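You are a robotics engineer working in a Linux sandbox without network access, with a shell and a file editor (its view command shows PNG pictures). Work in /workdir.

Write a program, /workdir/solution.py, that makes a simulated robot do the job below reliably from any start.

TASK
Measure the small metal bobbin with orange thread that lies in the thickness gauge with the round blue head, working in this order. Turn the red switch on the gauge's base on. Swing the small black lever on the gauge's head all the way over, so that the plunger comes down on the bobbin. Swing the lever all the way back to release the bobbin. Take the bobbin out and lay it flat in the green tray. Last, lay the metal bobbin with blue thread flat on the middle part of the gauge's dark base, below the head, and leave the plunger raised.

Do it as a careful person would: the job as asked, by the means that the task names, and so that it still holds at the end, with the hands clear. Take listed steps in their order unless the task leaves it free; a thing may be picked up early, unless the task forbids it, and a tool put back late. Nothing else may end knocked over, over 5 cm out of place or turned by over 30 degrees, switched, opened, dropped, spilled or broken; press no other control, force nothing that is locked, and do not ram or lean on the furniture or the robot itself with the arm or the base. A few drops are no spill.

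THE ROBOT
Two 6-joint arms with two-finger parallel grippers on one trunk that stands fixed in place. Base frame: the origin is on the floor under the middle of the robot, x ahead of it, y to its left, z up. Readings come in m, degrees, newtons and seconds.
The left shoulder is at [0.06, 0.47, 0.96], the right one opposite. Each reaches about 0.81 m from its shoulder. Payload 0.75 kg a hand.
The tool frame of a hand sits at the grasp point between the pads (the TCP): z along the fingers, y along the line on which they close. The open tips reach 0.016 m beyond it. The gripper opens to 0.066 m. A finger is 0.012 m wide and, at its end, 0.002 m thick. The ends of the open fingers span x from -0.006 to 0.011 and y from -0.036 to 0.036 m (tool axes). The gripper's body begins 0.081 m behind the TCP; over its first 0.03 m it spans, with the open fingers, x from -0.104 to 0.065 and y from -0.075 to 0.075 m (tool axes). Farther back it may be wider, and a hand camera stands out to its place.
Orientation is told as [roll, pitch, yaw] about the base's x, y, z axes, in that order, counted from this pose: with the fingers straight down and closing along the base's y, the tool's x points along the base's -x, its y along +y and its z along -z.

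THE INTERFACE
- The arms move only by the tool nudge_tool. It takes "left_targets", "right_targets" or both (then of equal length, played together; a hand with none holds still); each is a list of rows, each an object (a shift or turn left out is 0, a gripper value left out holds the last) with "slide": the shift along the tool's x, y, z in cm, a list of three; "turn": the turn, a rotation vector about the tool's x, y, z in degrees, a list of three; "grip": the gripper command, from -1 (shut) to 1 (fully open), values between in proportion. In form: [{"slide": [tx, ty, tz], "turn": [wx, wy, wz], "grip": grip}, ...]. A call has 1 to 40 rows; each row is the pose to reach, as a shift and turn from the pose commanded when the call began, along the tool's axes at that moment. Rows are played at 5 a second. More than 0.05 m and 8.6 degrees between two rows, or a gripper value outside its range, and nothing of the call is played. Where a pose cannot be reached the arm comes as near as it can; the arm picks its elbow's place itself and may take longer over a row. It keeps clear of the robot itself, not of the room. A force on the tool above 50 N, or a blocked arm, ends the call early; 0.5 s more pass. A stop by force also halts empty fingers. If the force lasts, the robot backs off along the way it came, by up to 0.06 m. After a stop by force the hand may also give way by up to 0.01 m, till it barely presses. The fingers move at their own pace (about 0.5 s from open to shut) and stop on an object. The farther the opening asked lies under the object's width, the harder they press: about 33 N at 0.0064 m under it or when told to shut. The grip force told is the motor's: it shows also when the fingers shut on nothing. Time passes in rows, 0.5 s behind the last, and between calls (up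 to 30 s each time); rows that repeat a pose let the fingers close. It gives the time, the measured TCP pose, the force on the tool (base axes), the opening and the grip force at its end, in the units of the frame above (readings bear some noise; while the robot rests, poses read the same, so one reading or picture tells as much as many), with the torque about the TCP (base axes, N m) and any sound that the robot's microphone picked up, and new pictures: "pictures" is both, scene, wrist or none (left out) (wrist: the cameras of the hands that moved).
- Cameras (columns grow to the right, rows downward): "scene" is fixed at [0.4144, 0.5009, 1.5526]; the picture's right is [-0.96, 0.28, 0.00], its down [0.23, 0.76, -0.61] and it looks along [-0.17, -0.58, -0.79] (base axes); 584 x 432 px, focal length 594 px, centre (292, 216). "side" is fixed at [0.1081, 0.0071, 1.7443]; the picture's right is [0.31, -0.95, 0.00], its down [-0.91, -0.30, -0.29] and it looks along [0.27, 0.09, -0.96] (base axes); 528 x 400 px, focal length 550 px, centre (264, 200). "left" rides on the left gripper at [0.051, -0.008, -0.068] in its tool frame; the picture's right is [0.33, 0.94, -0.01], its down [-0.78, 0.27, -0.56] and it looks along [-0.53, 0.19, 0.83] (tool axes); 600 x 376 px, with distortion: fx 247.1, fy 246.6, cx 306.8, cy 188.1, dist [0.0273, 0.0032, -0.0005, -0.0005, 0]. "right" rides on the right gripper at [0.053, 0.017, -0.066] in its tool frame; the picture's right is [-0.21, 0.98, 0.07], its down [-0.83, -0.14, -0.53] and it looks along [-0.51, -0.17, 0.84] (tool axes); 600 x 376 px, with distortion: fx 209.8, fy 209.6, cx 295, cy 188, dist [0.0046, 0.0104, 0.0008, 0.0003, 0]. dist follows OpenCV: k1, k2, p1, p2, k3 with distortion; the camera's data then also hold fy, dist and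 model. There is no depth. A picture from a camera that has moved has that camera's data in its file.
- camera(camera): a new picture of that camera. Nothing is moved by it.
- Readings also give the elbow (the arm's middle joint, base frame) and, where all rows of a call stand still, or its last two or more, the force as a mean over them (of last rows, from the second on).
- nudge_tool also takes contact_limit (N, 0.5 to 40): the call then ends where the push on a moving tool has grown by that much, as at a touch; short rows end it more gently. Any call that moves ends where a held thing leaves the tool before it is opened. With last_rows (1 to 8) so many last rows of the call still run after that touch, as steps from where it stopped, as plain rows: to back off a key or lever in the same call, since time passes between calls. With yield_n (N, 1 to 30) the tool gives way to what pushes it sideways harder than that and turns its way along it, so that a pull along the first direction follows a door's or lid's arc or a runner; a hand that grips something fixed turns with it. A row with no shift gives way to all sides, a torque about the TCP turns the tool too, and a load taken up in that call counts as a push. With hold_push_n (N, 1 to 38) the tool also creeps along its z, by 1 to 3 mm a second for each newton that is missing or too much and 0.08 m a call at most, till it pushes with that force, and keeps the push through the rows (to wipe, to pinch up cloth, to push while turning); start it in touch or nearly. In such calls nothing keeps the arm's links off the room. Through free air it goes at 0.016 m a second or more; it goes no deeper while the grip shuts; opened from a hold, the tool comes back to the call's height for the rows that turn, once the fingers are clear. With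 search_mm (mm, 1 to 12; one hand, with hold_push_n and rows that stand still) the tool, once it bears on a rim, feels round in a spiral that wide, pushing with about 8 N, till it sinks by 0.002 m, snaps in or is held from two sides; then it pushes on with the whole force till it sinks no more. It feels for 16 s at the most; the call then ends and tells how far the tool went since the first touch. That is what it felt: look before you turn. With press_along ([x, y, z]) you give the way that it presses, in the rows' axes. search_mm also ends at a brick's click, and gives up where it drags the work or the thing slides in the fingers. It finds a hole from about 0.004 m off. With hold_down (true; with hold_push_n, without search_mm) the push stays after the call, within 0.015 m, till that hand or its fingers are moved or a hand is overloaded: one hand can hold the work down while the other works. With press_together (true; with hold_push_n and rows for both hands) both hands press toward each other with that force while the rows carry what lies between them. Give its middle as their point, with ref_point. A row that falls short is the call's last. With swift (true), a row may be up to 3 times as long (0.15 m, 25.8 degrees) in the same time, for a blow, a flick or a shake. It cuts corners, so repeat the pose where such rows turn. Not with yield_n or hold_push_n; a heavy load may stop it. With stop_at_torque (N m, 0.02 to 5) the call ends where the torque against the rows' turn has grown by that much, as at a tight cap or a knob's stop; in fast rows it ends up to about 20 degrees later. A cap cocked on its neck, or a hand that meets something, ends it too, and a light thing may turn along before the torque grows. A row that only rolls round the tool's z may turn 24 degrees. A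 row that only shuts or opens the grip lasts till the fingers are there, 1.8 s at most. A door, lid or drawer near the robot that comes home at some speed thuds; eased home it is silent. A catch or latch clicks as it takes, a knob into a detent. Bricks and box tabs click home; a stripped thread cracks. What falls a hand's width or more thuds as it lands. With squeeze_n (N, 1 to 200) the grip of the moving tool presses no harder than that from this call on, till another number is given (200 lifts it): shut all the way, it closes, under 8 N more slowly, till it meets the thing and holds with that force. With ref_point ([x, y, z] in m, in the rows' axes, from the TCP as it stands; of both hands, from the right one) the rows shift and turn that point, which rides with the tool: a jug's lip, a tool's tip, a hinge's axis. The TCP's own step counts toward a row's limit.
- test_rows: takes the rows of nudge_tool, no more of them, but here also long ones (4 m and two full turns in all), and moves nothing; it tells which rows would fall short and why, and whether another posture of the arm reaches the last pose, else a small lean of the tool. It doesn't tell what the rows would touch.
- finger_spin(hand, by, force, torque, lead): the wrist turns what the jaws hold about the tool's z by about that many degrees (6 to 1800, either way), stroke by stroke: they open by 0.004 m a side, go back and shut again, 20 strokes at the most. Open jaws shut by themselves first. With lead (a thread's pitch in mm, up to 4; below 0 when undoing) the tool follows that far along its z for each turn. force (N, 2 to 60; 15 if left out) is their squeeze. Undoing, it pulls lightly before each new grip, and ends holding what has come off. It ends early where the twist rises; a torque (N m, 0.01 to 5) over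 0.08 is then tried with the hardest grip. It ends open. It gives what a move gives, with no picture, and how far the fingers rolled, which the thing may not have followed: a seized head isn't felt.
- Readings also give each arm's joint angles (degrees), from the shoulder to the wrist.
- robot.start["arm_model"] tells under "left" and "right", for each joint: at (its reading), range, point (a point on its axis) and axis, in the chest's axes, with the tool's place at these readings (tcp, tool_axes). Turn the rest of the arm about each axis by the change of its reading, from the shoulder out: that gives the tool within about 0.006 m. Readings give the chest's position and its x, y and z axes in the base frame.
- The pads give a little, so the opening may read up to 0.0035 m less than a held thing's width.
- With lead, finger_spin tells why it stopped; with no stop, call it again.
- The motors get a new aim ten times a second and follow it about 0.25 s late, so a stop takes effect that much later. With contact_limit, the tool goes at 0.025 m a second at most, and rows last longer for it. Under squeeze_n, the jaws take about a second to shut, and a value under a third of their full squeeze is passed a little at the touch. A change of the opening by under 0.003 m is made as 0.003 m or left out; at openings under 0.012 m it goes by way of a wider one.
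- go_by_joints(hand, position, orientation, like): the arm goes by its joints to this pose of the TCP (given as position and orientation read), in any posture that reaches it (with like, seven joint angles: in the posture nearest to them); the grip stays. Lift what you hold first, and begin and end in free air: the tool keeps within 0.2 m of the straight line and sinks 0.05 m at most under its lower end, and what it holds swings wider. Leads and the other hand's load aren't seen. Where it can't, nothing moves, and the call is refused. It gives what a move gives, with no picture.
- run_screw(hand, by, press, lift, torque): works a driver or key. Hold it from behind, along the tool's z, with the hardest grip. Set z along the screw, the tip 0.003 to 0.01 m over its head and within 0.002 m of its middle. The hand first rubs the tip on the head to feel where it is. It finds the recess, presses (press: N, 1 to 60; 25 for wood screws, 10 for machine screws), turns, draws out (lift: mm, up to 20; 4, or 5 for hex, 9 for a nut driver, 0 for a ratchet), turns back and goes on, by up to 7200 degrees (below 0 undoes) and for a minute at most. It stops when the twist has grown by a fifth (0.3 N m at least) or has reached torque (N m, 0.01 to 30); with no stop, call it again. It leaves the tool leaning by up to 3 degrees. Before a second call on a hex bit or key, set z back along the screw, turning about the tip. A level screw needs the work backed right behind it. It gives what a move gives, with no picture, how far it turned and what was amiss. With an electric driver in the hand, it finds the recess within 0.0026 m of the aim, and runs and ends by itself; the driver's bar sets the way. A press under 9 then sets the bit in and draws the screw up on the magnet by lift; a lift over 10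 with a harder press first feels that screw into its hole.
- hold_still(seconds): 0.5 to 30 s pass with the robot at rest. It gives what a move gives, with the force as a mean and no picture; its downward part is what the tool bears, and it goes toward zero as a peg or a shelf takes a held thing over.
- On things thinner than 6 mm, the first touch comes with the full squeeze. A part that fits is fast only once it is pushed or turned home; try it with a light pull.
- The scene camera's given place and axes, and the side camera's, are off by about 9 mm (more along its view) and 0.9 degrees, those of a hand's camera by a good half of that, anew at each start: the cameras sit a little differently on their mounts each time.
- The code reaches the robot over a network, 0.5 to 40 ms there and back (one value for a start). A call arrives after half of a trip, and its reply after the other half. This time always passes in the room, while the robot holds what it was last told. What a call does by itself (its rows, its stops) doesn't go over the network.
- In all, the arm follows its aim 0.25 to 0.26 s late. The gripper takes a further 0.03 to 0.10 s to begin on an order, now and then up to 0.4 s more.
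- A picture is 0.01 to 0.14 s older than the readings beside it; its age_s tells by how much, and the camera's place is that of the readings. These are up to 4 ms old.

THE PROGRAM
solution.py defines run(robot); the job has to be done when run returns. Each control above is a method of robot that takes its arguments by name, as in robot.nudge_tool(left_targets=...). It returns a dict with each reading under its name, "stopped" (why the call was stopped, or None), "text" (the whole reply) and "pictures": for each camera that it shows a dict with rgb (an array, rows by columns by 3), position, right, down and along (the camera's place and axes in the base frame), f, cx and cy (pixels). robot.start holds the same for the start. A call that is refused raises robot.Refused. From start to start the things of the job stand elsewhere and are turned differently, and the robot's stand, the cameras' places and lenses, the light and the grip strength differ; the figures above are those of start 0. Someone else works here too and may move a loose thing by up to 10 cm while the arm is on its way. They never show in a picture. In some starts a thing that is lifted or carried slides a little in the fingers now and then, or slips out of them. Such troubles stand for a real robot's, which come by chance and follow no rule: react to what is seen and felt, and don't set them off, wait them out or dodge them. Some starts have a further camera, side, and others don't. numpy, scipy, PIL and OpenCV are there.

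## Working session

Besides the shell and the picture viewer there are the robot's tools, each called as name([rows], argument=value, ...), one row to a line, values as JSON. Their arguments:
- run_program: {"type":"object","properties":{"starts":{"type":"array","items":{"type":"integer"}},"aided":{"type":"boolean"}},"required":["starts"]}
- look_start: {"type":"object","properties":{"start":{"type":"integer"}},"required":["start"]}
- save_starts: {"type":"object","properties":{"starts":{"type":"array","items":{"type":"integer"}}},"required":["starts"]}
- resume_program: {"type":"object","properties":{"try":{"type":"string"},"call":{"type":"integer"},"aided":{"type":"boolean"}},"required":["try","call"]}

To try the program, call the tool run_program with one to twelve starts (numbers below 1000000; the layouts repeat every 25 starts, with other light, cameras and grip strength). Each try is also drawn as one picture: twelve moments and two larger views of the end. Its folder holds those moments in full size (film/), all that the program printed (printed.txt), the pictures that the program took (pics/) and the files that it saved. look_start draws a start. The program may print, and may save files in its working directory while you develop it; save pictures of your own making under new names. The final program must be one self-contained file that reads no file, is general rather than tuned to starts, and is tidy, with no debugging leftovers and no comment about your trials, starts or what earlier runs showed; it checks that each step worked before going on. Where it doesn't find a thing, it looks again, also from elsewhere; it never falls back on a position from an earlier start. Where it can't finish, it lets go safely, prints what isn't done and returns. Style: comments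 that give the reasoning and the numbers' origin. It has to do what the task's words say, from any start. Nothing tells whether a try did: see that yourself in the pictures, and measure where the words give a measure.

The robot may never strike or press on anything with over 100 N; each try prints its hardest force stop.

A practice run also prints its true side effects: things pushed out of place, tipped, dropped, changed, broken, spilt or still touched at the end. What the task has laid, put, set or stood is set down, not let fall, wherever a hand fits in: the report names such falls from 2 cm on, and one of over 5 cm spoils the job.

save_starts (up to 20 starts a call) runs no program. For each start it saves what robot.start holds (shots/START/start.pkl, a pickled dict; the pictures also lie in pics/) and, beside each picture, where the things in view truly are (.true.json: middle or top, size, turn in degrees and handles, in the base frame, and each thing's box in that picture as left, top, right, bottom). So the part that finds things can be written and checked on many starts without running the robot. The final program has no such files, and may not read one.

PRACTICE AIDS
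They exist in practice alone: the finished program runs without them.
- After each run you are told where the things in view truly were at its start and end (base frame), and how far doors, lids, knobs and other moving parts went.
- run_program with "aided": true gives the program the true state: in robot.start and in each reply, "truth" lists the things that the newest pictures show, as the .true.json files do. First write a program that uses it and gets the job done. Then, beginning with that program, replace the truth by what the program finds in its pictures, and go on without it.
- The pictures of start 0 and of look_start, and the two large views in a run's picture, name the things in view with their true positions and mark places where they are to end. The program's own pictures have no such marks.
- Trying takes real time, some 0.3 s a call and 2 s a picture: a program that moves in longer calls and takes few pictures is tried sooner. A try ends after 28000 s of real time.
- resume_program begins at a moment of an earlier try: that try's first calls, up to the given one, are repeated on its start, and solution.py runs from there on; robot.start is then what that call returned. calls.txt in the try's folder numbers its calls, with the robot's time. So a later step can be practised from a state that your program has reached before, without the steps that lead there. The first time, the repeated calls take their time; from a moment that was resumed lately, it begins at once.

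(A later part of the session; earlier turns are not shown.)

```bash
cd /workdir && cat src/c_arm.py && cat dev.py
```

```text
# ------------------------------------------------------------------------------------ the arms

TOOL_ON_WRIST = np.array([[0.0, 0, 1], [0, 1, 0], [-1, 0, 0]])  # fingers along the forearm
FULL_OPENING = 0.066
PARKED = np.array([0, -40, 105, 0, 110, 0]) * DEG  # folded up over the robot's own deck
STRAIGHT_WRIST = 9 * DEG  # within this the two roll joints line up and a pose does not fix them
REACH = np.array([0.6, 0.6, 0.5, 0.2, 0.22, 0.1])  # about how far each joint swings the hand (m)
# What the model of an arm's errors leaves over; it changes gradually with the posture.
WOBBLE = np.array([0.6 * MM] * 3 + [0.15 * DEG] * 3)


class Arm:
    """One arm: its kinematics, the errors of its readings, and moves that allow for friction.

    Joints: waist, shoulder, elbow, forearm roll, wrist pitch, wrist roll, as the motors read them.
    """

    def __init__(self, robot, name, belief):
        self.robot, self.name, self.belief = robot, name, belief
        start = robot.start
        model = start["arm_model"][name]
        points = np.array(model["point"])
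        self.sense = np.sign(model["axis"][0][2])  # the left arm's waist and rolls are mirrored
        self.shoulder = points[1] + start["chest position"]
        self.upper, self.fore = length(points[3] - points[1]), length(points[5] - points[3])
        self.hand = length(model["tcp"] - points[5])
        elbow = rot_z(-self.sense * model["at"][0] * DEG) @ (points[3] - points[1])
        self.crook = np.arctan2(elbow[0], elbow[2]) - model["at"][1] * DEG
        self.limits = np.delete(model["range"], 2, axis=0).T * DEG  # the third entry is no joint

        # Spreads as found by comparing read poses with poses seen against the gauge.
        spreads = {"camera": [4 * MM] * 3 + [0.35 * DEG] * 3,
                   "zeros": np.array([0.6, 0.5, 0.6, 2, 2, 2.5]) * DEG,
                   "flex": [0.5 * DEG] * 2,
                   "shift": [5 * MM] * 3,
                   "tip": [0.8 * MM] * 3,
                   "wobble": WOBBLE}
        self.unknowns = [f"{name} {kind}" for kind in spreads]
        for unknown, spread in zip(self.unknowns, spreads.values()):
            belief.reset(unknown, 0, spread)

        self.joints = self.opening = None
        self.note(start)
        place, axes = self.read_pose(self.joints)
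        eye, eye_axes = camera_pose(start["pictures"][name])
        self.given_mount = axes.T @ (eye - place), axes.T @ eye_axes
        self.last_look = self.joints
        self.command = None  # the joints last asked for; None while that is not known
        self.clicked = False
        self.shunned = []  # the postures in which the present step has gone wrong

    # Kinematics

    def read_pose(self, joints):
        """The TCP's pose as the robot would read it at these joints."""
        waist = rot_z(self.sense * joints[0])
        forearm = waist @ rot_y(joints[1] + joints[2] - np.pi / 2)
        axes = (forearm @ rot_x(self.sense * joints[3]) @ rot_y(joints[4])
                @ rot_x(self.sense * joints[5]) @ TOOL_ON_WRIST)
        return self.elbow(joints) + self.fore * forearm[:, 0] + self.hand * axes[:, 2], axes

    def elbow(self, joints):
        upper_arm = rot_z(self.sense * joints[0]) @ rot_y(joints[1] + self.crook)
        return self.shoulder + self.upper * upper_arm[:, 2]

    def read_joints(self, pose, near, wrist_side=None):
        """Joints that read as this TCP pose, elbow up; out of reach, the arm is stretched."""
        place, axes = pose
        wrist = place - self.hand * axes[:, 2] - self.shoulder
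        bearing, out, span = np.arctan2(wrist[1], wrist[0]), length(wrist[:2]), length(wrist)
        cosine = (self.upper ** 2 + span ** 2 - self.fore ** 2) / (2 * self.upper * span)
        lean = np.arctan2(out, wrist[2]) - np.arccos(min(cosine, 1))
        dip = np.arctan2(self.upper * np.cos(lean) - wrist[2], out - self.upper * np.sin(lean))
        rest = (rot_z(bearing) @ rot_y(dip)).T @ axes @ TOOL_ON_WRIST.T
        choices = [np.array([self.sense * bearing, lean - self.crook,
                             dip - lean + self.crook + np.pi / 2,
                             self.sense * np.arctan2(side * rest[1, 0], -side * rest[2, 0]),
                             side * np.arccos(np.clip(rest[0, 0], -1, 1)),
                             self.sense * np.arctan2(side * rest[0, 1], side * rest[0, 2])])
                   for side in ([wrist_side] if wrist_side else [1, -1])]
        return min(choices, key=lambda joints: np.abs(joints - near).sum())

    def joint_errors(self, joints):
        """True less read joint angles: wrong zeros, and the wrist bending under the hand."""
        dip = joints[1] + joints[2] - np.pi / 2
        roll, pitch = joints[3], joints[4]
        loads = (np.cos(dip) * np.sin(roll) * np.sin(pitch),
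                 np.cos(dip) * np.cos(roll) * np.cos(pitch) - np.sin(dip) * np.sin(pitch))
        errors = self.belief[f"{self.name} zeros"]
        errors[3:5] += self.belief[f"{self.name} flex"] * loads
        return errors

    def true_pose(self, joints):
        """Where the fingertips really are when the motors read these joints."""
        place, axes = self.read_pose(joints + self.joint_errors(joints))
        wobble = self.belief[f"{self.name} wobble"]
        place = place + axes @ (TIP + self.belief[f"{self.name} tip"])
        return place + self.belief[f"{self.name} shift"] + wobble[:3], rotation(wobble[3:]) @ axes

    def joints_for(self, pose, near, wrist_side=None):
        """The inverse of true_pose."""
        wobble = self.belief[f"{self.name} wobble"]
        axes = rotation(-wobble[3:]) @ pose[1]
        place = pose[0] - self.belief[f"{self.name} shift"] - wobble[:3]
        place = place - axes @ (TIP + self.belief[f"{self.name} tip"])
        joints = self.read_joints((place, axes), near, wrist_side)
        return joints - self.joint_errors(joints - self.joint_errors(joints))

    def leeway(self, joints):
        """The least angle left to a joint's end or to a nearly straight elbow."""
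        return min((joints - self.limits[0]).min(), (self.limits[1] - joints).min(),
                   joints[2] - self.crook - 12 * DEG)

    def joints_along(self, poses, wrist_side, spare):
        """Joints for each pose; None unless the arm passes through them with an angle to spare."""
        path = []
        for pose in poses:
            joints = self.joints_for(pose, self.joints, wrist_side)
            jump = np.abs(joints - path[-1]).max() if path else 0.0
            if min(self.leeway(joints), abs(joints[4]) - STRAIGHT_WRIST,
                   (60 * DEG - jump) / 3) < spare:
                return None
            path.append(joints)

    def pose(self):
        return self.true_pose(self.joints)

    def camera_mount(self):
        """The hand camera's place (from the fingertips) and axes, in the tool's axes."""
        error = self.belief[f"{self.name} camera"]
        return self.given_mount[0] + error[:3] - TIP, self.given_mount[1] @ rotation(error[3:])

    def joints_of_camera(self, pose):
        """Joints from a picture's camera data, which carry more digits than the readings."""
        axes = pose[1] @ self.given_mount[1].T
        return self.near_told((pose[0] - axes @ self.given_mount[0], axes), self.joints)

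    def near_told(self, pose, told):
        """Joints for a read pose; at a straight wrist or elbow the told ones are the better."""
        joints = self.read_joints(pose, told)
        return joints if np.abs(joints - told).max() < 2 * DEG else told

    # Readings

    def note(self, reply):
        turn = Rotation.from_euler("xyz", reply[f"{self.name}_orientation"], degrees=True)
        pose = np.array(reply[f"{self.name}_position"]), turn.as_matrix() @ FINGERS_DOWN
        self.joints = self.near_told(pose, np.delete(reply[f"{self.name}_joint angles"], 2) * DEG)
        self.opening = reply[f"{self.name}_grip_width"]

    def picture(self):
        keep = np.exp(-length(self.joints - self.last_look) - 0.03)
        self.belief.loosen(f"{self.name} wobble", WOBBLE * np.sqrt(1 - keep ** 2), keep)
        self.last_look = self.joints
        return HandView(self, self.robot.camera(camera=self.name)["pictures"][self.name])

    # Moves

    def lags(self, joints):
        """Reading less command of each joint at rest, after rising (row 0) or falling (row 1).

        Weight and friction both grow with the level reach of upper arm, forearm and hand; the
        factors (degrees, and degrees per metre) are a least-squares fit to moves in free air.
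        """
        outward = rot_z(self.sense * joints[0])[:, 0]
        upper = self.upper * np.sin(joints[1] + self.crook)
        fore = self.fore * np.sin(joints[1] + joints[2])
        hand = outward @ self.read_pose(joints)[1] @ (-0.02, 0, 0.1)
        rising = [-0.15, 0.04 + 1.9 * upper - 0.7 * fore + 1.3 * hand,
                  -0.36 + 1.1 * fore + 0.4 * hand, -0.15, -0.24, -0.2]
        falling = [0.15, 0.21 + 5.1 * upper + 4.5 * fore + 3.7 * hand,
                   0.39 + 1.3 * fore + 3.1 * hand, 0.15, 0.24, 0.2]
        return np.array([rising, falling]) * DEG

    def command_joints(self, command):
        """Give a command outright; rows only tell changes from the last one."""
        place, axes = self.read_pose(command)
        angles = Rotation.from_matrix(axes @ FINGERS_DOWN).as_euler("xyz", degrees=True)
        reply = self.robot.go_by_joints(hand=self.name, position=place.tolist(),
                                        orientation=angles.tolist(),
                                        like=np.insert(command / DEG, 2, 0).tolist())
        self.finish(reply, command)

    def ensure_command(self):
        """At the start and after a stop the commanded pose is not known: hold the present one."""
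        if self.command is None:
            self.command_joints(self.joints - self.lags(self.joints).mean(axis=0))

    def finish(self, reply, command):
        self.note(reply)
        self.command = command
        self.clicked |= "click" in reply["text"]
        # No sag or friction leaves the tool 5 cm from its command.
        astray = length(self.read_pose(self.joints)[0] - self.read_pose(command)[0]) > 0.05
        if reply["stopped"] or astray or "short" in reply["text"]:
            self.command = None
            raise Setback(f"the {self.name} arm was held up ({reply['stopped'] or 'fell short'})")

    def send(self, commands, opening=None, **options):
        """Play joint commands as rows; `opening` is one width or one for each row."""
        widths = None if opening is None else np.broadcast_to(opening, len(commands))
        for first in range(0, len(commands), 40):
            batch = commands[first:first + 40]
            origin, frame = self.read_pose(self.command)
            rows = [{"slide": (100 * frame.T @ (place - origin)).tolist(),
                     "turn": (rotation_vector(frame.T @ axes) / DEG).tolist()}
                    for place, axes in map(self.read_pose, batch)]
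            if widths is not None:
                for row, width in zip(rows, widths[first:]):
                    row["grip"] = float(np.clip(2 * width / FULL_OPENING - 1, -1, 1))
            reply = self.robot.nudge_tool(**{f"{self.name}_targets": rows}, **options)
            self.finish(reply, batch[-1])

    def play(self, path, opening=None):
        """Make the readings follow a path of joints, one a row, by leading each with its lag.

        If an opening is given, the fingers go to it evenly along the way.
        """
        self.ensure_command()
        previous, lag = self.joints, self.joints - self.command
        senses, commands = np.zeros(6), []
        for joints in path:
            step = joints - previous
            before, senses = senses, np.where(np.abs(step) > 0.02 * DEG, np.sign(step), senses)
            lag = np.select([senses > 0, senses < 0], self.lags(joints), lag)
            if (senses != before)[1:3].any():
                # Shoulder and elbow stick over 1 to 2 degrees: take that up before going on.
                commands.append(previous - lag)
            commands.append(joints - lag)
            previous = joints
        if opening is not None:
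            opening = np.append(np.linspace(self.opening, opening, len(commands) + 1)[1:], opening)
        self.send(commands + commands[-1:], opening)

    def line(self, poses, step, whole=True):
        """Joints along straight lines of the fingertips through the poses, or as far as they go."""
        path, joints, (place, axes) = [], self.joints, self.pose()
        for goal, goal_axes, _ in poses:
            twist = rotation_vector(goal_axes @ axes.T)
            count = int(max(length(goal - place) / step, length(twist) / (2 * DEG))) + 1
            for share in np.arange(1, count + 1) / count:
                pose = place + share * (goal - place), rotation(share * twist) @ axes
                before, joints = joints, self.joints_for(pose, joints)
                if self.leeway(joints) < 0 or np.abs(joints - before).max() > 40 * DEG:
                    if whole:
                        raise Setback(f"the {self.name} arm cannot follow the line")
                    return path
                path.append(joints)
            place, axes = goal, goal_axes
        return path

    def follow(self, *poses, step=6 * MM, opening=None):
        """Go slowly through the poses: at 3 cm/s the joints' unequal delays cost under 2 mm."""
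        self.play(self.line(poses, step), opening)

    def creep(self, *poses, opening=None):
        self.follow(*poses, step=3 * MM, opening=opening)

    def turn_to_click(self, poses, force):
        """Pinch a control and follow the poses, 4 degrees at a time, to one step past its click."""
        self.clicked = False
        self.grip(0, force)
        path = self.line(poses, 3 * MM)
        for first in range(0, len(path), 2):
            last_step = self.clicked
            self.play(path[first:first + 2])
            if last_step:
                break

    def settle(self, pose, tolerance=0.9 * MM):
        """Correct the fingertips' place a few times; each move scatters by about a millimetre."""
        for _ in range(5):
            if length(self.pose()[0] - pose[0]) < tolerance:
                break
            self.follow(pose)

    def approach(self, pose):
        """Come in along the fingers; a halt 12 mm short shows the lags for the last stretch."""
        self.follow(pose._replace(place=pose.place - 12 * MM * pose.axes[:, 2]))
        self.creep(pose)
        self.settle(pose)

    def fold_up(self):
        """Park with nothing known of the room: leaning the shoulder back only lifts the hand."""
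        raised = self.joints.copy()
        raised[1] = min(raised[1], PARKED[1])
        self.swing([raised, PARKED])

    def swing(self, corners):
        """Go through free air along straight lines in joint space, easing in at the end."""
        path, joints = [], self.joints
        for corner in corners:
            change = np.abs(corner - joints)
            # Bounds on the tool's turn and shift that keep a row within 8.6 degrees and 5 cm.
            count = int(max(change.sum() / (6 * DEG), change[:3].sum() / (2.5 * DEG))) + 1
            path += list(np.linspace(joints, corner, count + 1)[1:])
            joints = corner
        last_but_one = path[-2] if len(path) > 1 else self.joints
        path[-1:] = [last_but_one + share * (joints - last_but_one) for share in (0.6, 0.9, 1)]
        runs = [list(run) for straight, run in
                itertools.groupby(path, lambda joints: abs(joints[4]) < STRAIGHT_WRIST)
                if not straight]
        for run in runs:
            if run[0] is not path[0] or abs(self.joints[4]) < STRAIGHT_WRIST:
                self.command_joints(run[0] - self.lags(run[0]).mean(axis=0))
            self.play(run)

    def grip(self, opening, force=200):
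        """Move the fingers alone and wait for them; they press with `force` (N) at most."""
        self.ensure_command()
        self.send([self.command] * (3 if force == 200 else 6), opening, squeeze_n=force)


# DEV HOOKS
import pickle as _pk, time as _time, traceback as _tb
np.set_printoptions(precision=1, suppress=True, linewidth=200)
_LOG = []
_T = {}
def _p(*a):
    with open("dev.txt", "a") as f: print(f"[{len(_LOG)}]", *a, file=f)
class _Rec:
    def __init__(s, robot): s.r = robot; s.start = robot.start; s.Refused = robot.Refused
    def __getattr__(s, name):
        def call(**kw):
            try: rep = getattr(s.r, name)(**kw)
            except s.r.Refused as e:
                _LOG.append((name, kw, str(e))); _p("REFUSED", name, str(e)[:300]); raise
            _LOG.append((name, kw, rep))
            extra = [l for l in rep["text"].split("\n") if not l.startswith(("left_", "right_", "time_s", "chest", "left joints allow", "right joints allow")) and name != "camera"]
            if extra or rep.get("stopped"): _p("TEXT", name, rep.get("stopped"), extra)
            if rep.get("truth"): _T["now"] = rep["truth"]
            return rep
        return call
def _tr(name):
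    return [t for t in _T.get("now", []) if t["name"].endswith(name)]
def _wrap(cls, name, after):
    old = getattr(cls, name)
    def new(self, *a, **k):
        out = old(self, *a, **k); after(self, out, *a, **k); return out
    setattr(cls, name, new)
def _force(a): return np.array(_LOG[-1][2].get(f"{a.name}_contact_force", 0))
_wrap(Scene, "read_switch", lambda s, o, v: _p("switch", o and round(o / DEG, 1), [45 - t["now"] for t in _tr("switch")]))
_wrap(Scene, "read_lever", lambda s, o, v: _p("lever", o and round(o / DEG, 1), [t["now"] for t in _tr("lever")], [t.get("now") for t in _tr("plunger")]))
_wrap(Scene, "find_bobbin", lambda s, o, n, v, c, r: _p("bobbin", n, r, o and (s.within("gauge", s.frame(n)[0]) / MM, s.thread_colour(v, n))))
_wrap(Scene, "find_gauge", lambda s, o, v: _p("find_gauge", "gauge" not in s.lost and s.belief["gauge"] * (1e3, 1e3, 1e3, 1 / DEG, 100)))
_wrap(Scene, "find_tray", lambda s, o, v: _p("find_tray", "tray" not in s.lost and s.belief["tray"] * (1e3, 1e3, 1 / DEG)))
_wrap(Arm, "follow", lambda a, o, *P, **k: _p("  follow err", (a.pose()[0] - P[-1].place) / MM, round(length(rotation_vector(a.pose()[1].T @ P[-1].axes)) / DEG, 1), "F", _force(a)))
_wrap(Arm, "swing", lambda a, o, C: _p("  swing", a.name, len(C), "err", (a.joints - C[-1]) / DEG))
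_wrap(Arm, "grip", lambda a, o, w, force=200: _p("  grip", round(w / MM), round(a.opening / MM, 1), _LOG[-1][2][f"{a.name}_grasp_force"]))
_wrap(Scene, "fit", lambda s, o, v, t, *a: t in ("gauge", "tray") and _T.setdefault("fits", []).append(f"{t[0]}{o or 0:.2f}"))
_wrap(Job, "survey", lambda j, o: _T.pop("fits", 0))
def _state():
    a = _tr("anvil")
    if a: _T.setdefault("a0", a[0])
    return [t["now"] for t in _tr("switch") + _tr("lever")], a and (np.round(np.subtract(a[0]["top"], _T["a0"]["top"]) * 1000).tolist(), a[0]["yaw"] - _T["a0"]["yaw"])
_old_turn = Arm.turn_to_click
def _turn(a, P, f):
    A0 = a.pose()[1]; steps = []
    def play(path): Arm.play(a, path); steps.append(f"{length(rotation_vector(A0.T @ a.pose()[1])) / DEG:.0f}:{(_state()[0] or [-1])[-1 if f > 32 else 0]:.0f}" + "*" * a.clicked)
    a.play = play
    try: return _old_turn(a, P, f)
    finally: del a.play; _p("TURN", *steps, _state())
Arm.turn_to_click = _turn
_old_travel = Job.travel
def _travel(j, plan):
    _p("PLAN", plan.arm.name, plan.way.poses.func.__qualname__.split(".")[0], round(plan.merit, 1), np.array(plan.way.poses.args) / DEG, "q", (plan.joints / DEG).round())
    _old_travel(j, plan)
Job.travel = _travel
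_old_look = Job.look
def _look(j, **k):
    before = j.scene.within("gauge", j.arm.pose()[0]); v = _old_look(j, **k); after = j.scene.within("gauge", j.arm.pose()[0])
    _p("look", _T.pop("fits", []), "tip", after / MM, "corr", (after - before) / MM, "k", round(j.scene.size, 4))
    _STATES[len(_LOG)] = (j.scene.belief.save(), set(j.scene.located), dict(j.scene.rests_at), j.arm.name, j.arm.joints, j.arm.opening)
    return v
_STATES = {}
Job.look = _look
_print = print
def print(*a, **k):
    if "file" not in k: _p("PRINT", *a)
    _print(*a, **k)
def run(robot):
    _T["now"] = robot.start.get("truth") or []; _state()
    try: Job(_Rec(robot)).run()
    except Exception: print(_tb.format_exc()[-900:])
    finally: _pk.dump((robot.start, _LOG, _STATES), open("log.pkl", "wb"))
```

```bash
cd /workdir && cat src/d_plan.py
```

```text
# ------------------------------------------------------------------------ ways to do the steps

Pose = namedtuple("Pose", "place axes opening")

# One way for a hand to do a step. poses() works out its poses from the belief as it then is,
# touches names the parts that the fingers may touch, and drawback is how much less it is liked.
Way = namedtuple("Way", "poses touches drawback")

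# A held bobbin: its name, its middle from the fingertips in the tool's axes, and how the hand
# was tilted and rolled when the bobbin lay flat.
Hold = namedtuple("Hold", "name offset tilt roll")

# A way chosen for an arm, with the joints at its first pose.
Plan = namedtuple("Plan", "merit arm way joints")

CAMERA_UP, CAMERA_DOWN = np.pi, 0.0
MOST_TIPPED = 33 * DEG  # half the slant from which a bobbin would fall on its rim, not flat


def degrees(first, last, step):
    return np.arange(first, last + 1, step) * DEG


def ahead(axes):
    """The level direction in which a hand with level jaws points."""
    return axes[:, 2] * (1, 1, 0) / length(axes[:2, 2])


def tilt_and_roll(axes):
    return np.arccos(-axes[2, 2]), CAMERA_UP if axes[2, 0] > 0 else CAMERA_DOWN


def lead_in(pose, scale=1.0):
    """Two stops on the way to a pose, to look from; wide open fingers hide less."""
    stops = (80 * MM * scale, FULL_OPENING), ((12 + 20 * scale) * MM, 52 * MM)
    return [Pose(pose.place - back * pose.axes[:, 2], pose.axes, max(opening * scale, pose.opening))
            for back, opening in stops] + [pose]


def viewing_ways(scene, target, distance, liked_tilt, liked_heading=0.0):
    """Point the fingers at the target: it then shows in the clear half of the hand's picture."""
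    def poses(heading, tilt):
        axes = attitude(scene.heading + heading, tilt)
        return [Pose(target - distance * axes[:, 2], axes, FULL_OPENING)]

    return [Way(partial(poses, heading, tilt), (),
                0.6 * (abs(heading) - liked_heading) ** 2 + 5 * (tilt - liked_tilt) ** 2)
            for heading in degrees(-105, 105, 15) for tilt in degrees(35, 85, 10)]


def stroke(pose_at, first, sweep):
    """In to a control, along its arc, and out again."""
    count = int(abs(sweep) / (12 * DEG)) + 2
    arc = [pose_at(angle) for angle in np.linspace(first, first + sweep, count)]
    return lead_in(arc[0]) + arc[1:] + lead_in(arc[-1])[1:2]


def sweeps(needed, slack):
    """(sweep, drawback) of a stroke: all that is needed and the grip's slack, or else a part."""
    whole = abs(needed) + slack
    return [(np.copysign(sweep, needed), 1.5 * (whole - sweep) + 0.6 * (sweep < abs(needed)))
            for sweep in np.arange(whole, min(16 * DEG, abs(needed) + DEG), -4 * DEG)]


def switch_ways(scene, goal):
    """Pinch the blade and swing the hand round the switch's axis.

    The gauge's head leaves no room straight above, hence the tilt, and so the arm may need
    several strokes. The blade is stubby: pinched askew it still follows the fingers, unless they
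    are turned just short of square to it, where the squeeze would turn it back.
    """
    def poses(first, sweep, tilt, roll):
        def pose_at(angle):
            place = scene.from_gauge(SWITCH_PIVOT + rot_z(angle) @ (4.5 * MM, 0, 15 * MM))
            return Pose(place, attitude(scene.heading + angle, tilt, roll), 28 * MM)

        return stroke(pose_at, first, sweep)

    now = max(scene.belief["switch"][0], goal + DEG)
    # The pads give, so that the blade may trail the fingers by some 15 degrees.
    return [Way(partial(poses, now - skew + about, sweep, tilt, roll), ("blade", "collar"),
                drawback + 0.2 * skew + (tilt - 45 * DEG) ** 2 + 0.4 * (roll == CAMERA_DOWN))
            for skew in degrees(0, 120, 15) for about in (0, np.pi)
            for sweep, drawback in sweeps(goal - now, 20 * DEG)
            for tilt in degrees(36, 60, 8) for roll in (CAMERA_UP, CAMERA_DOWN)]


def lever_ways(scene, goal):
    """Clamp the lever's outer half and turn the hand with it.

    The gauge stands loose, and a mere push on the lever slides it over the bench; clamped, the
    lever is turned by a pure torque. With one finger above it and one below, the hand may point
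    `aside` from the lever's own direction. Over a gauge that stands far off, the hand cannot get
    as steep as the raised lever. Then it starts with a `lead`, so that the squeeze itself draws
    the lever out of its detent, and it takes the lever home by its flanks, at a `slant`.
    """
    def poses(sweep, lead, aside, slant, roll):
        def pose_at(angle):
            lever = rot_z(scene.heading) @ rot_y(angle)
            axes = lever @ attitude(aside, np.pi / 2 + slant, roll)
            end = scene.from_gauge(LEVER_PIVOT) - scene.size * LEVER_LENGTH * lever[:, 0]
            # The deeper the clamp, the more torque it holds; from aside, the head is in the way.
            along, beyond = (7, 2) if slant else (13, 8 + 9 * np.cos(aside) ** 2)
            return Pose(end + (along * lever[:, 0] + beyond * axes[:, 2]) * MM, axes,
                        26 * MM + 2 * LEVER_LENGTH * abs(lead))

        return stroke(pose_at, scene.belief["lever"][0] + lead, sweep)

    needed = goal - scene.belief["lever"][0]
    # Best is a hand turned so that its camera sees the lever from the side, not end on.
    holds = [((lead, aside, 0, roll),
              1.2 * (aside + np.sign(roll) * 20 * DEG) ** 2 + 0.2 * (roll < 0) + 5 * abs(lead))
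             for aside in degrees(-90, 60, 10) for roll in (-np.pi / 2, np.pi / 2)
             for lead in -degrees(0, 24, 6) if not lead or lead > needed / 2]
    holds += [((0, 0, slant, roll), 3 + slant)
              for slant in degrees(10, 90, 8) for roll in (CAMERA_UP, CAMERA_DOWN)]
    return [Way(partial(poses, sweep, *hold), ("lever",), drawback + awkwardness)
            for hold, awkwardness in holds
            for sweep, drawback in sweeps(needed - hold[0], 10 * DEG)]


def lane(scene, pose, scale):
    """From a pose with the bobbin resting, out to a height that just clears the tray's rim.

    On the gauge it first has to come out level from under the plunger.
    """
    stops = (0, 0), (0, 4), (3, 25), (8, 56)
    if scene.support(pose.place)[0] == "gauge":
        stops = (0, 0), (0, 4), (18 + 10 * scale, 6), (65 * scale, 28 * scale)
    return [pose._replace(place=pose.place + (up * UP - back * ahead(pose.axes)) * MM)
            for back, up in stops]


def stances(scene, place, bore=None):
    """(heading, tilt, scale of the way in, drawback) of a hand at a bobbin in this place.

    Under the gauge's head the hand must lie low enough for its camera, yet keep off the bench.
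    A short way in serves where the gauge stands close to the robot's deck. At a bobbin on its
    rim, the hand must head along the `bore`.
    """
    under_head = length((place - scene.frame("gauge")[0])[:2]) < 30 * MM
    headings = degrees(-120, 120, 10 if under_head else 15)
    if bore is not None:
        headings = (bore - scene.heading) % np.pi - np.array([0, np.pi])
    return [(heading, tilt, scale, 0.15 * heading ** 2 + 1.2 * (1 - scale)) for heading in headings
            for tilt in (degrees(46, 60, 2) if under_head else degrees(20, 60, 4))
            for scale in ((1.0,) if scene.support(place)[0] == "tray" else (1.0, 0.45))]


def picking_ways(scene, name, liked_tilt, roll):
    """Take the bobbin by its rims, with the fingers' lowest corner just off what it lies on."""
    def poses(heading, tilt, scale):
        axes = attitude(scene.heading + heading, tilt, roll)
        radius, middle = scene.size * BOBBIN_RADIUS, scene.frame(name)[0]
        place = middle + 6 * MM * np.sin(tilt) * ahead(axes)
        place[2] = scene.height(scene.rests_at[name]) + TIP_HALF_WIDTH * np.sin(tilt) + 1.5 * MM
        if name in scene.on_rim:
            place = middle + 7 * MM * axes[:, 2]
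        # Near the plunger its shoe must stay between the fingers, so they close toward it.
        to_plunger = scene.frame("gauge")[0] - middle
        shift, spare = 0.0, 9 * MM
        if length(to_plunger) < 20 * MM:
            shift = to_plunger @ axes[:, 1]
            shift, spare = shift - np.clip(shift, -2 * MM, 2 * MM), 4.5 * MM
        low, high = min(-spare, shift - 2 * MM), max(spare, shift + 2 * MM)
        parted = Pose(place + (low + high) / 2 * axes[:, 1], axes, 2 * radius + high - low)
        closed = Pose(place + shift * axes[:, 1], axes, 2 * radius)
        return lead_in(parted, scale) + lane(scene, closed, scale)

    lies_at = scene.frame(name)[0]
    return [Way(partial(poses, heading, tilt, scale), (name, scene.support(lies_at)[0]),
                drawback + 1.5 * abs(tilt - liked_tilt) + 0.8 * (roll == CAMERA_DOWN))
            for heading, tilt, scale, drawback in stances(scene, lies_at, scene.on_rim.get(name))
            if abs(tilt - liked_tilt) < MOST_TIPPED - 3 * DEG]


def laying_ways(scene, hold, thing, spots):
    """Set the held bobbin down at one of the spots: (x, y, drawback) in a thing's frame."""
    def spot(x, y):
        origin, axes, size = scene.frame(thing)
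        return origin + size * axes @ (x, y, 0)

    def poses(x, y, heading, tilt, scale):
        middle = spot(x, y)
        floor = scene.height(scene.support(middle)[1])
        # Held at another tilt than it was taken with, it lands on one rim and then tips flat.
        raised = BOBBIN_HEIGHT / 2 + 0.8 * BOBBIN_RADIUS * abs(tilt - hold.tilt)
        middle[2] = floor + scene.size * raised
        axes = attitude(scene.heading + heading, tilt, hold.roll)
        place = middle - axes @ hold.offset
        place[2] = max(place[2], floor + TIP_HALF_WIDTH * np.sin(tilt) + MM)
        down = Pose(place, axes, 2 * scene.size * BOBBIN_RADIUS)
        parted = down._replace(opening=down.opening + 9 * MM)
        return (lead_in(parted, scale) + lane(scene, down, scale))[::-1]

    ways = []
    for x, y, off_centre in spots:
        touches = hold.name, scene.support(spot(x, y))[0]
        ways += [Way(partial(poses, x, y, heading, tilt, scale), touches,
                     off_centre + drawback + 4 * (tilt - hold.tilt) ** 2)
                 for heading, tilt, scale, drawback in stances(scene, spot(x, y))
                 if abs(tilt - hold.tilt) < MOST_TIPPED]
    return ways


# ------------------------------------------------------------------------------------ planning

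class Planner:
    """Room to move for one arm, among the things as they are believed to stand just now."""

    def __init__(self, scene, arm, hold=None):
        self.scene, self.arm, self.hold = scene, arm, hold
        standing = scene.located - ({hold.name} if hold else set())
        robot = [(part, (np.zeros(3), np.diag([1, np.sign(arm.shoulder[1]), 1]), 1.0))
                 for part in ROBOT]
        self.robot = Solids(robot)
        self.solids = Solids(scene.placed_parts(standing) + robot
                             + [(part, scene.frame("bench")) for part in BENCH])
        offset, turn = arm.camera_mount()
        self.body = np.vstack([HAND_SKIN, offset + CAMERA_SKIN @ turn.T])
        self.load = np.zeros((0, 3))
        if hold:
            flat = attitude(0, hold.tilt, hold.roll)
            self.load = hold.offset + scene.size * scene.parts[hold.name][0].points @ flat

    def room(self, joints, opening, touches=()):
        """The least distance to anything: from the fingers, and from the rest of the arm."""
        place, axes = self.arm.true_pose(joints)
        fingers = np.vstack([finger_skin(round(opening, 3)), self.load])
        wrist = place - (self.arm.hand + TIP[2]) * axes[:, 2]
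        forearm = np.linspace(wrist, self.arm.elbow(joints), 8)
        distances = self.solids.distances(
            np.vstack([place + np.vstack([fingers, self.body]) @ axes.T, forearm]))
        distances[:, -len(forearm):] -= 45 * MM  # half the forearm's thickness
        watched = ~np.isin(self.solids.names, touches)
        # The robot refuses to bring the hand, as it reads it, within about a centimetre of itself.
        place, axes = self.arm.read_pose(joints)
        allowed = self.robot.distances(place + (self.body + TIP) @ axes.T).min() - 9 * MM
        return (distances[watched, :len(fingers)].min(),
                min(distances[:, len(fingers):].min(), allowed))

    def best(self, ways, least=5 * MM, spare=3.5 * DEG):
        """The plan with the most room and leeway, or None.

        The hand's body must have the `least` room, and the joints an angle to `spare`.
        """
        best = None
        for way in sorted(ways, key=lambda way: way.drawback):
            if best and best.merit > 3.7 - way.drawback:  # the rest cannot be much better
                break
            poses = way.poses()
            for wrist_side in (1, -1):
                path = self.arm.joints_along(poses, wrist_side, spare)
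                if path is not None:
                    to_beat = best.merit + way.drawback if best else -np.inf
                    merit = self.merit(poses, path, way.touches, least, to_beat)
                    if merit > to_beat:
                        best = Plan(merit - way.drawback, self.arm, way, path[0])
        return best

    def merit(self, poses, path, touches, least, to_beat):
        """Up to a point each for leeway, a bent wrist, and room for fingers and for body."""
        ease = (min(min(map(self.arm.leeway, path)) / (12 * DEG), 1)
                + min(np.abs(path[:, 4]).min() / (30 * DEG), 1)
                - np.abs(path[0] - self.arm.joints).sum() * (0.16 if self.hold else 0.04)
                - sum(0.7 * np.exp(-length(path[0] - bad) ** 2) for bad in self.arm.shunned))
        fingers, body = least, least + 12 * MM
        for i in np.argsort([pose.place[2] for pose in poses]):
            room = self.room(path[i], poses[i].opening, touches)
            fingers, body = np.minimum((fingers, body), room)
            merit = ease + fingers / least + (body - least) / (12 * MM)
            if fingers < least / 5 or body < least or merit < to_beat:
                return -np.inf
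        return merit

    def free_between(self, first, last, margin, ceiling, ends):
        """Whether a straight line in joint space keeps the margin.

        The route's `ends` (joints, room) may have less, but the room must grow away from them.
        """
        count = int(length((last - first) * REACH) / (margin / 2)) + 2
        for joints in self.scene.random.permutation(np.linspace(first, last, count)[1:]):
            if self.hold:  # a bobbin is carried low and over the bench, in case it slips
                x, _, z = self.scene.within("bench", self.arm.true_pose(joints)[0])
                if z > ceiling or x < STRIP_FRONT + 50 * MM:
                    return False
            needed = [room - 3 * MM + margin * length((joints - end) * REACH) / 0.1
                      for end, room in ends]
            if min(self.room(joints, self.arm.opening)) < min(margin, *needed):
                return False
        return True

    def route(self, goal, margin):
        """Corners of a free path to these joints, or None.

        Unless the straight line is free, random paths are grown from both ends until two meet.
        """
        arm, random = self.arm, self.scene.random
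        ends = [(end, min(self.room(end, arm.opening))) for end in (arm.joints, goal)]
        if self.free_between(arm.joints, goal, margin, 0.06, ends):
            return [goal]
        trees = [[arm.joints]], [[goal]]
        for trial, extent in enumerate(np.geomspace(0.01, 0.2, 3000)):
            free = partial(self.free_between, margin=margin * (1 - trial / 6000),
                           ceiling=0.045 + 1.5 * extent, ends=ends)
            tree, other = trees[trial % 2], trees[1 - trial % 2]
            path = tree[int(len(tree) * random.uniform() ** 2)]
            aside = extent * random.normal(size=6) / REACH * (1, 1, 1, 0.7, 0.7, 0.3)
            onward = other[0][0] - path[-1]
            corner = path[-1] + random.uniform() * aside + random.uniform() ** 3 * onward
            if arm.leeway(corner) < 2 * DEG or not free(path[-1], corner):
                continue
            tree.append(path + [corner])
            nearest = min(other, key=lambda path: length((path[-1] - corner) * REACH))
            if free(corner, nearest[-1]):
                whole = (tree[-1] + nearest[::-1])[::-1 if trial % 2 else 1]
                corners = whole[:1]
                for corner, following in zip(whole[1:], whole[2:]):
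                    if not free(corners[-1], following):
                        corners.append(corner)
                return corners[1:] + [goal]
        return None
```

```bash
cd /workdir && cat src/e_job.py
```

```text
# ------------------------------------------------------------------------------------- the job

# Places to lay a bobbin: x, y in the thing's frame, and how much less the place is liked.
TRAY_SPOTS = [(x * MM, y * MM, (x / 70) ** 2 + (y / 100) ** 2)
              for x in (-36, 0, 36) for y in (-66, -33, 0, 33, 66)]
ANVIL_SPOTS = [(-2 * MM, 1 * MM, 0.0), (-10 * MM, 2 * MM, 0.8), (-17 * MM, 4 * MM, 1.8)]

CONTROLS = {"switch": (switch_ways, 30), "lever": (lever_ways, 35)}  # with the squeeze in N
BOBBIN_SQUEEZE = 15
ATTEMPTS = 8


class Job:
    def __init__(self, robot):
        self.robot = robot
        self.scene = Scene()
        self.arms = [Arm(robot, name, self.scene.belief) for name in ("left", "right")]
        self.fixed_cameras = [name for name in ("scene", "side") if name in robot.start["pictures"]]
        for name in self.fixed_cameras:  # 9 mm and 0.9 degrees off, says the data sheet
            self.scene.belief.reset(f"{name} camera", 0, [0.006, 0.006, 0.01] + [0.6 * DEG] * 3)
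        self.aligned = set()  # the arms whose cameras have seen the gauge
        self.arm = None  # the arm at work; the other one is parked
        self.hold = None
        self.way_out = []  # poses that take the hand back into free air
        self.taken_home = None  # (control, end) after a stroke that clicked or went all the way

    # Looking

    def fixed_views(self):
        return [View(self.scene.belief, name, self.robot.camera(camera=name)["pictures"][name])
                for name in self.fixed_cameras]

    def outlooks(self):
        """Views of the whole bench: as it is, with the arms out of the way, then from the hands."""
        yield self.fixed_views()
        self.withdraw()
        yield self.fixed_views()
        for arm in self.arms:
            for waist in (0, 35, 70):
                arm.swing([PARKED + (waist * DEG, 0, 0, 0, -25 * DEG, 0)])
                yield [arm.picture()] + self.fixed_views()
            arm.swing([PARKED])

    def survey(self):
        """Find the gauge and the tray where they are not known, or no longer as believed."""
        scene, outlooks = self.scene, self.outlooks()
        while scene.lost:
            views = next(outlooks, None)
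            if views is None:
                raise Setback(f"the {min(scene.lost)} is not in sight")
            if "gauge" in scene.lost:
                self.aligned.clear()
                scene.find_gauge(views)
            if scene.lost == {"tray"}:
                scene.find_tray(views)

    def look(self, at="bench"):
        """A hand-camera picture, used to place hand, gauge and tray against one another.

        `at` is the thing that the hand is about to come close to: that must not have been lost.
        """
        scene = self.scene
        if at == "tray":  # from close by, the hand camera may see only a corner of it
            for view in self.fixed_views():
                scene.track_tray(view)
        view = self.arm.picture()
        if self.arm.opening > 45 * MM:
            scene.fit(view, "fingers")
        if not scene.track_gauge(view) and at == "gauge":
            scene.lost.add("gauge")
        scene.track_tray(view)
        if at in scene.lost:
            raise Setback(f"the {at} is not seen where it was")
        return view

    def look_over(self, arm, target, *how):
        """Bring a hand's camera to a distance from a place, with ample room round the hand."""
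        ways = viewing_ways(self.scene, target, *how)
        self.travel(self.choose(ways, [arm], least=self.margin(arm)))

    def align(self, arm):
        """Two looks at the gauge from different distances tell its size and the arm's errors."""
        for distance in (0.2, 0.13):
            self.look_over(arm, self.scene.from_gauge((0.025, 0, 0.125)), distance, 70 * DEG)
            self.look(at="gauge")
            self.aligned.add(arm)

    def likely_places(self, name):
        """Where a bobbin was last, where the fixed cameras see one, then all along the bench."""
        scene = self.scene
        if name in scene.rests_at:
            yield scene.frame(name)[0]
        elif name == "orange":
            yield scene.frame("gauge")[0]
        self.withdraw()
        yield from scene.bobbin_spots(name, self.fixed_views(), scene.frame("gauge")[0], 0.45)[:3]
        for y in (0, 0.15, -0.15, 0.3, -0.3):
            yield scene.from_gauge((-0.04, y, BENCH_LEVEL))

    def spot_bobbin(self, name):
        """Find a bobbin with a hand's camera, looking aslant so that its thread shows."""
        for place, heading in zip(self.likely_places(name), itertools.cycle((0, 60 * DEG))):
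            ways = viewing_ways(self.scene, place, 0.15, 65 * DEG, heading)
            if self.plan(ways, self.arms, least=15 * MM):
                self.begin(lambda: self.choose(ways, self.arms, least=15 * MM))
                if self.scene.find_bobbin(name, self.look(), place, 0.2):
                    return
        raise Setback(f"the {name} bobbin is not to be seen lying flat")

    # Choosing and travelling

    def margin(self, arm):
        """Room to keep in free moves: until it has seen the gauge, a hand may be 3 cm off."""
        return 20 * MM if arm in self.aligned else 45 * MM

    def plan(self, ways, arms, hold=None, least=5 * MM):
        """The best plan, or None. Changing arms takes time, so the one at work is preferred."""
        plans = [Planner(self.scene, arm, hold).best(ways, least) for arm in arms]
        plans = [plan._replace(merit=plan.merit + 0.4 * (plan.arm is self.arm))
                 for plan in plans if plan]
        return max(plans, key=lambda plan: plan.merit, default=None)

    def choose(self, ways, arms, least=5 * MM):
        plan = self.plan(ways, arms, self.hold, least)
        if plan is None:
            raise Setback("no arm has reach and room for it")
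        return plan

    def go(self, arm, goal, margin):
        corners = Planner(self.scene, arm).route(goal, margin)
        if corners is None:
            raise Setback(f"the {arm.name} arm finds no free path")
        arm.swing(corners)

    def park(self, arm):
        if np.abs(arm.joints - PARKED)[:3].max() < 8 * DEG:
            return
        if "gauge" in self.scene.located:
            self.go(arm, PARKED, self.margin(arm))
        else:
            arm.fold_up()

    def withdraw(self):
        """Fold both arms away; a held bobbin is laid on the bench first."""
        if self.hold:
            self.lay_down(*self.carrying_to_bench(self.arm.pose()[0]))
        for arm in self.arms:
            self.park(arm)

    def travel(self, plan):
        """Take an empty hand to a plan's first pose, and the other arm out of its way."""
        for arm in self.arms:
            if arm is not plan.arm:
                self.park(arm)
        self.arm, opening = plan.arm, plan.way.poses()[0].opening
        if abs(self.arm.opening - opening) > 3 * MM:
            self.arm.grip(opening)
        self.go(self.arm, plan.joints, self.margin(self.arm))

    def begin(self, choose):
        """Go to the first pose of the chosen plan. A new arm is aligned first; then choose anew."""
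        plan = choose()
        while plan.arm not in self.aligned:
            self.align(plan.arm)
            plan = choose()
        self.travel(plan)
        return plan.way

    def recheck(self, way, planned):
        """The way's poses after a look, if they are still about the planned ones and free."""
        poses, planner = way.poses(), Planner(self.scene, self.arm, self.hold)
        if (length(poses[0].place - planned[0].place) > 25 * MM
                or not planner.best([way], least=2 * MM, spare=0.5 * DEG)):
            raise Setback("things do not stand where the move was planned for")
        return poses

    def close_in(self, way, look):
        """From the far stop to the working pose, correcting by a look from each stop."""
        planned = way.poses()
        look()
        poses = self.recheck(way, planned)
        self.way_out = poses[:1]
        self.arm.follow(poses[1], opening=poses[1].opening)
        look()
        poses = self.recheck(way, poses)
        self.arm.follow(poses[1], opening=poses[2].opening)
        self.way_out = poses[1::-1]
        self.arm.approach(poses[2])
        return poses

    def back_out(self):
        poses, self.way_out = self.way_out, []
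        if path := poses and self.arm.line(poses, 6 * MM, whole=False):
            self.arm.play(path)

    # The steps

    def read_control(self, name):
        read = self.scene.read_switch if name == "switch" else self.scene.read_lever
        return read(self.look(at="gauge"))

    def stroke(self, name, goal):
        """Take hold of the switch or the lever and turn it toward the goal, up to its click."""
        scene = self.scene
        ways, squeeze = CONTROLS[name]
        way = self.begin(lambda: self.choose(ways(scene, goal), self.arms))
        poses = self.close_in(way, partial(self.read_control, name))
        try:
            self.arm.turn_to_click(poses[3:-1], squeeze)
        finally:
            place, axes = self.arm.pose()
            swept = length(rotation_vector(axes @ poses[2].axes.T))
            if self.arm.clicked or swept > abs(goal - scene.belief[name][0]) + 5 * DEG:
                self.taken_home = name, goal
                scene.belief.reset(name, goal, [2 * DEG])
            scene.doubt_gauge()
            self.way_out = lead_in(Pose(place, axes, poses[2].opening))[1::-1]
            self.arm.grip(poses[2].opening)
        self.back_out()
        self.arm.grip(FULL_OPENING)

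    def work_control(self, name, origin, goal):
        """Bring the switch or the lever to the other end of its travel, stroke by stroke."""
        for _ in range(5):
            angle = None
            if self.taken_home != (name, goal):
                self.stroke(name, goal)
                angle = self.read_control(name)
            if angle is None:
                self.look_over(self.arm, self.scene.frame(name)[0], 0.11, 55 * DEG, 60 * DEG)
                angle = self.read_control(name)
            # A picture may err by 7 degrees, and from that near the detent draws the control in.
            short = None if angle is None else (goal - angle) * np.sign(goal - origin)
            if (short is None or short < 12 * DEG if self.taken_home == (name, goal)
                    else short is not None and short < 2 * DEG):
                self.scene.belief.reset(name, goal, [2 * DEG])
                return
            self.taken_home = None
        raise Setback(f"the {name} does not come to its end")

    def pick_plan(self, name, thing, spots):
        """The best way to take a bobbin so that the same hand can lay it on one of the spots."""
        plans = []
        for arm, roll in itertools.product(self.arms, (CAMERA_UP, CAMERA_DOWN)):
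            tilt = 48 * DEG
            hold = Hold(name, attitude(0, tilt, roll).T @ (-4.5 * MM, 0, 0), tilt, roll)
            laying = self.plan(laying_ways(self.scene, hold, thing, spots), [arm], hold, 7 * MM)
            if laying:
                tilt, _ = tilt_and_roll(laying.way.poses()[0].axes)
                picking = self.plan(picking_ways(self.scene, name, tilt, roll), [arm])
                if picking:
                    plans.append(picking._replace(merit=picking.merit + laying.merit / 2))
        return max(plans, key=lambda plan: plan.merit, default=None)

    def pick_up(self, name, thing, spots):
        scene = self.scene

        def choose():
            any_way = [way for roll in (CAMERA_UP, CAMERA_DOWN)
                       for way in picking_ways(scene, name, 40 * DEG, roll)]
            direct = name not in scene.on_rim and self.pick_plan(name, thing, spots)
            return direct or self.choose(any_way, self.arms)

        def look():
            view = self.look(at=scene.support(scene.frame(name)[0])[0])
            if not scene.find_bobbin(name, view, scene.frame(name)[0], 25 * MM):
                raise Setback(f"the {name} bobbin is gone from its place")

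        poses = self.close_in(self.begin(choose), look)
        arm, width = self.arm, poses[3].opening
        arm.creep(poses[3], opening=width + 2 * MM)
        arm.grip(0, BOBBIN_SQUEEZE)
        if not width - 5 * MM < arm.opening < width + 3 * MM:  # the pads give by up to 3.5 mm
            arm.grip(width + 9 * MM)
            raise Setback(f"the fingers missed the {name} bobbin")
        place, axes = arm.pose()
        offset = axes.T @ (scene.frame(name)[0] - place) * (1, 0, 1)  # the jaws centre it
        if name in scene.on_rim:  # a quarter turn about the jaws' line will bring it level
            axes = rotation(np.pi / 2 * np.cross(UP, ahead(axes))) @ axes
        self.hold = Hold(name, offset, *tilt_and_roll(axes))
        scene.located.discard(name)
        self.way_out = poses[4:]
        self.back_out()

    def carrying(self, thing, spots, least=5 * MM):
        """A plan to lay the held bobbin on one of the spots, and the route there; or None."""
        ways = laying_ways(self.scene, self.hold, thing, spots)
        plan = self.plan(ways, [self.arm], self.hold, least)
        corners = plan and Planner(self.scene, self.arm, self.hold).route(plan.joints, 12 * MM)
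        return corners and (plan, corners)

    def carrying_to_bench(self, near, suits=lambda place: True):
        """The same for a free place on the bench, the nearest to a point among those that suit."""
        scene = self.scene
        things = Solids(scene.placed_parts(scene.located))
        grid = np.array([scene.from_gauge((x, y, BENCH_LEVEL + 2 * MM))
                         for x in (-0.1, -0.05, 0.0, 0.05) for y in np.arange(-0.3, 0.31, 0.05)])
        free = grid[things.distances(grid).min(axis=0) > 38 * MM]
        for place in filter(suits, sorted(free, key=lambda place: length(place - near))):
            x, y, _ = scene.within("bench", place)
            if carrying := self.carrying("bench", [(x, y, 0)], 10 * MM):
                return carrying
        raise Setback(f"the hand finds no place for the {self.hold.name} bobbin")

    def relaying(self, thing, spots):
        """Where the hand cannot reach the spots: to a place on the bench from which a hand can."""
        scene, name, here = self.scene, self.hold.name, self.arm.pose()[0]

        def leads_on(place):
            scene.expect_bobbin(name, place)
            onward = length(place - taken_from) > 30 * MM and self.pick_plan(name, thing, spots)
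            scene.located.remove(name)
            return onward

        taken_from = scene.frame(name)[0]
        return self.carrying_to_bench((here + scene.frame(thing)[0]) / 2, leads_on)

    def lay_down(self, plan, corners):
        scene, arm, name = self.scene, self.arm, self.hold.name
        arm.swing(corners)
        poses = plan.way.poses()
        support, _ = scene.support(poses[3].place)
        for stop in (0, 1):
            self.look(at=support)
            poses = self.recheck(plan.way, poses)
            self.way_out = poses[stop::-1]
            arm.follow(*poses[stop:stop + 2])
        self.check_hold()
        arm.settle(poses[2], 1.5 * MM)
        arm.creep(poses[3])
        self.hold = None
        scene.expect_bobbin(name, poses[3].place)
        arm.grip(poses[4].opening)
        self.way_out = poses[5:]
        self.back_out()
        arm.grip(poses[6].opening)
        if not scene.find_bobbin(name, self.look(), poses[3].place, 25 * MM):
            self.spot_bobbin(name)

    def check_hold(self):
        """Notice a bobbin that has left the fingers; the search for it begins under the hand."""
        if not self.hold:
            return
        self.arm.grip(0, BOBBIN_SQUEEZE)
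        if self.arm.opening < 1.3 * self.scene.size * BOBBIN_RADIUS:
            name, self.hold = self.hold.name, None
            self.scene.expect_bobbin(name, self.arm.pose()[0])
            self.scene.located.discard(name)
            raise Setback(f"the {name} bobbin slipped out of the fingers")

    def in_place(self, name, thing):
        """Whether the bobbin lies flat in the tray, or on the middle of the gauge's base."""
        scene = self.scene
        place = scene.frame(name)[0]
        return (name not in scene.on_rim and scene.support(place)[0] == thing
                and (thing == "tray" or length(scene.within("gauge", place)[:2]) < 25 * MM))

    def move_bobbin(self, name, thing, spots):
        for _ in range(3):
            if not self.hold:
                if name not in self.scene.located:
                    self.spot_bobbin(name)
                if self.in_place(name, thing) and not self.pick_plan(name, thing, spots):
                    return  # it has slipped into its place, and no hand fits in to lay it anew
                self.pick_up(name, thing, spots)
            self.lay_down(*(self.carrying(thing, spots) or self.relaying(thing, spots)))
            if self.in_place(name, thing):
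                return
        raise Setback(f"the {name} bobbin does not come to lie in its place")

    def attempt(self, step):
        """Do a step, starting it over from free air after each setback."""
        for arm in self.arms:
            arm.shunned.clear()
        for _ in range(ATTEMPTS):
            try:
                self.back_out()
                self.check_hold()
                self.survey()
                step()
                return True
            except (Setback, self.robot.Refused) as setback:
                print(f"Starting the step over: {setback}.")
                if self.arm:
                    self.arm.shunned.append(self.arm.joints)
        return False

    def run(self):
        steps = [
            ("turn the switch on", self.work_control, "switch", SWITCH_OFF, SWITCH_ON),
            ("swing the lever over", self.work_control, "lever", LEVER_BACK, LEVER_OVER),
            ("swing the lever back", self.work_control, "lever", LEVER_OVER, LEVER_BACK),
            # From here on the hands work low over the bench and must know where it lies.
            ("find the blue bobbin", self.spot_bobbin, "blue"),
            ("lay the orange bobbin in the tray", self.move_bobbin, "orange", "tray", TRAY_SPOTS),
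            ("lay the blue bobbin on the gauge", self.move_bobbin, "blue", "gauge", ANVIL_SPOTS),
        ]
        while steps and self.attempt(partial(*steps[0][1:])):
            del steps[0]
        undone = [label for label, *_ in steps]
        if not self.attempt(self.withdraw):
            undone.append("take the hands away")
        print("Not done: " + "; ".join(undone) if undone else "Done.")


def run(robot):
    Job(robot).run()
```

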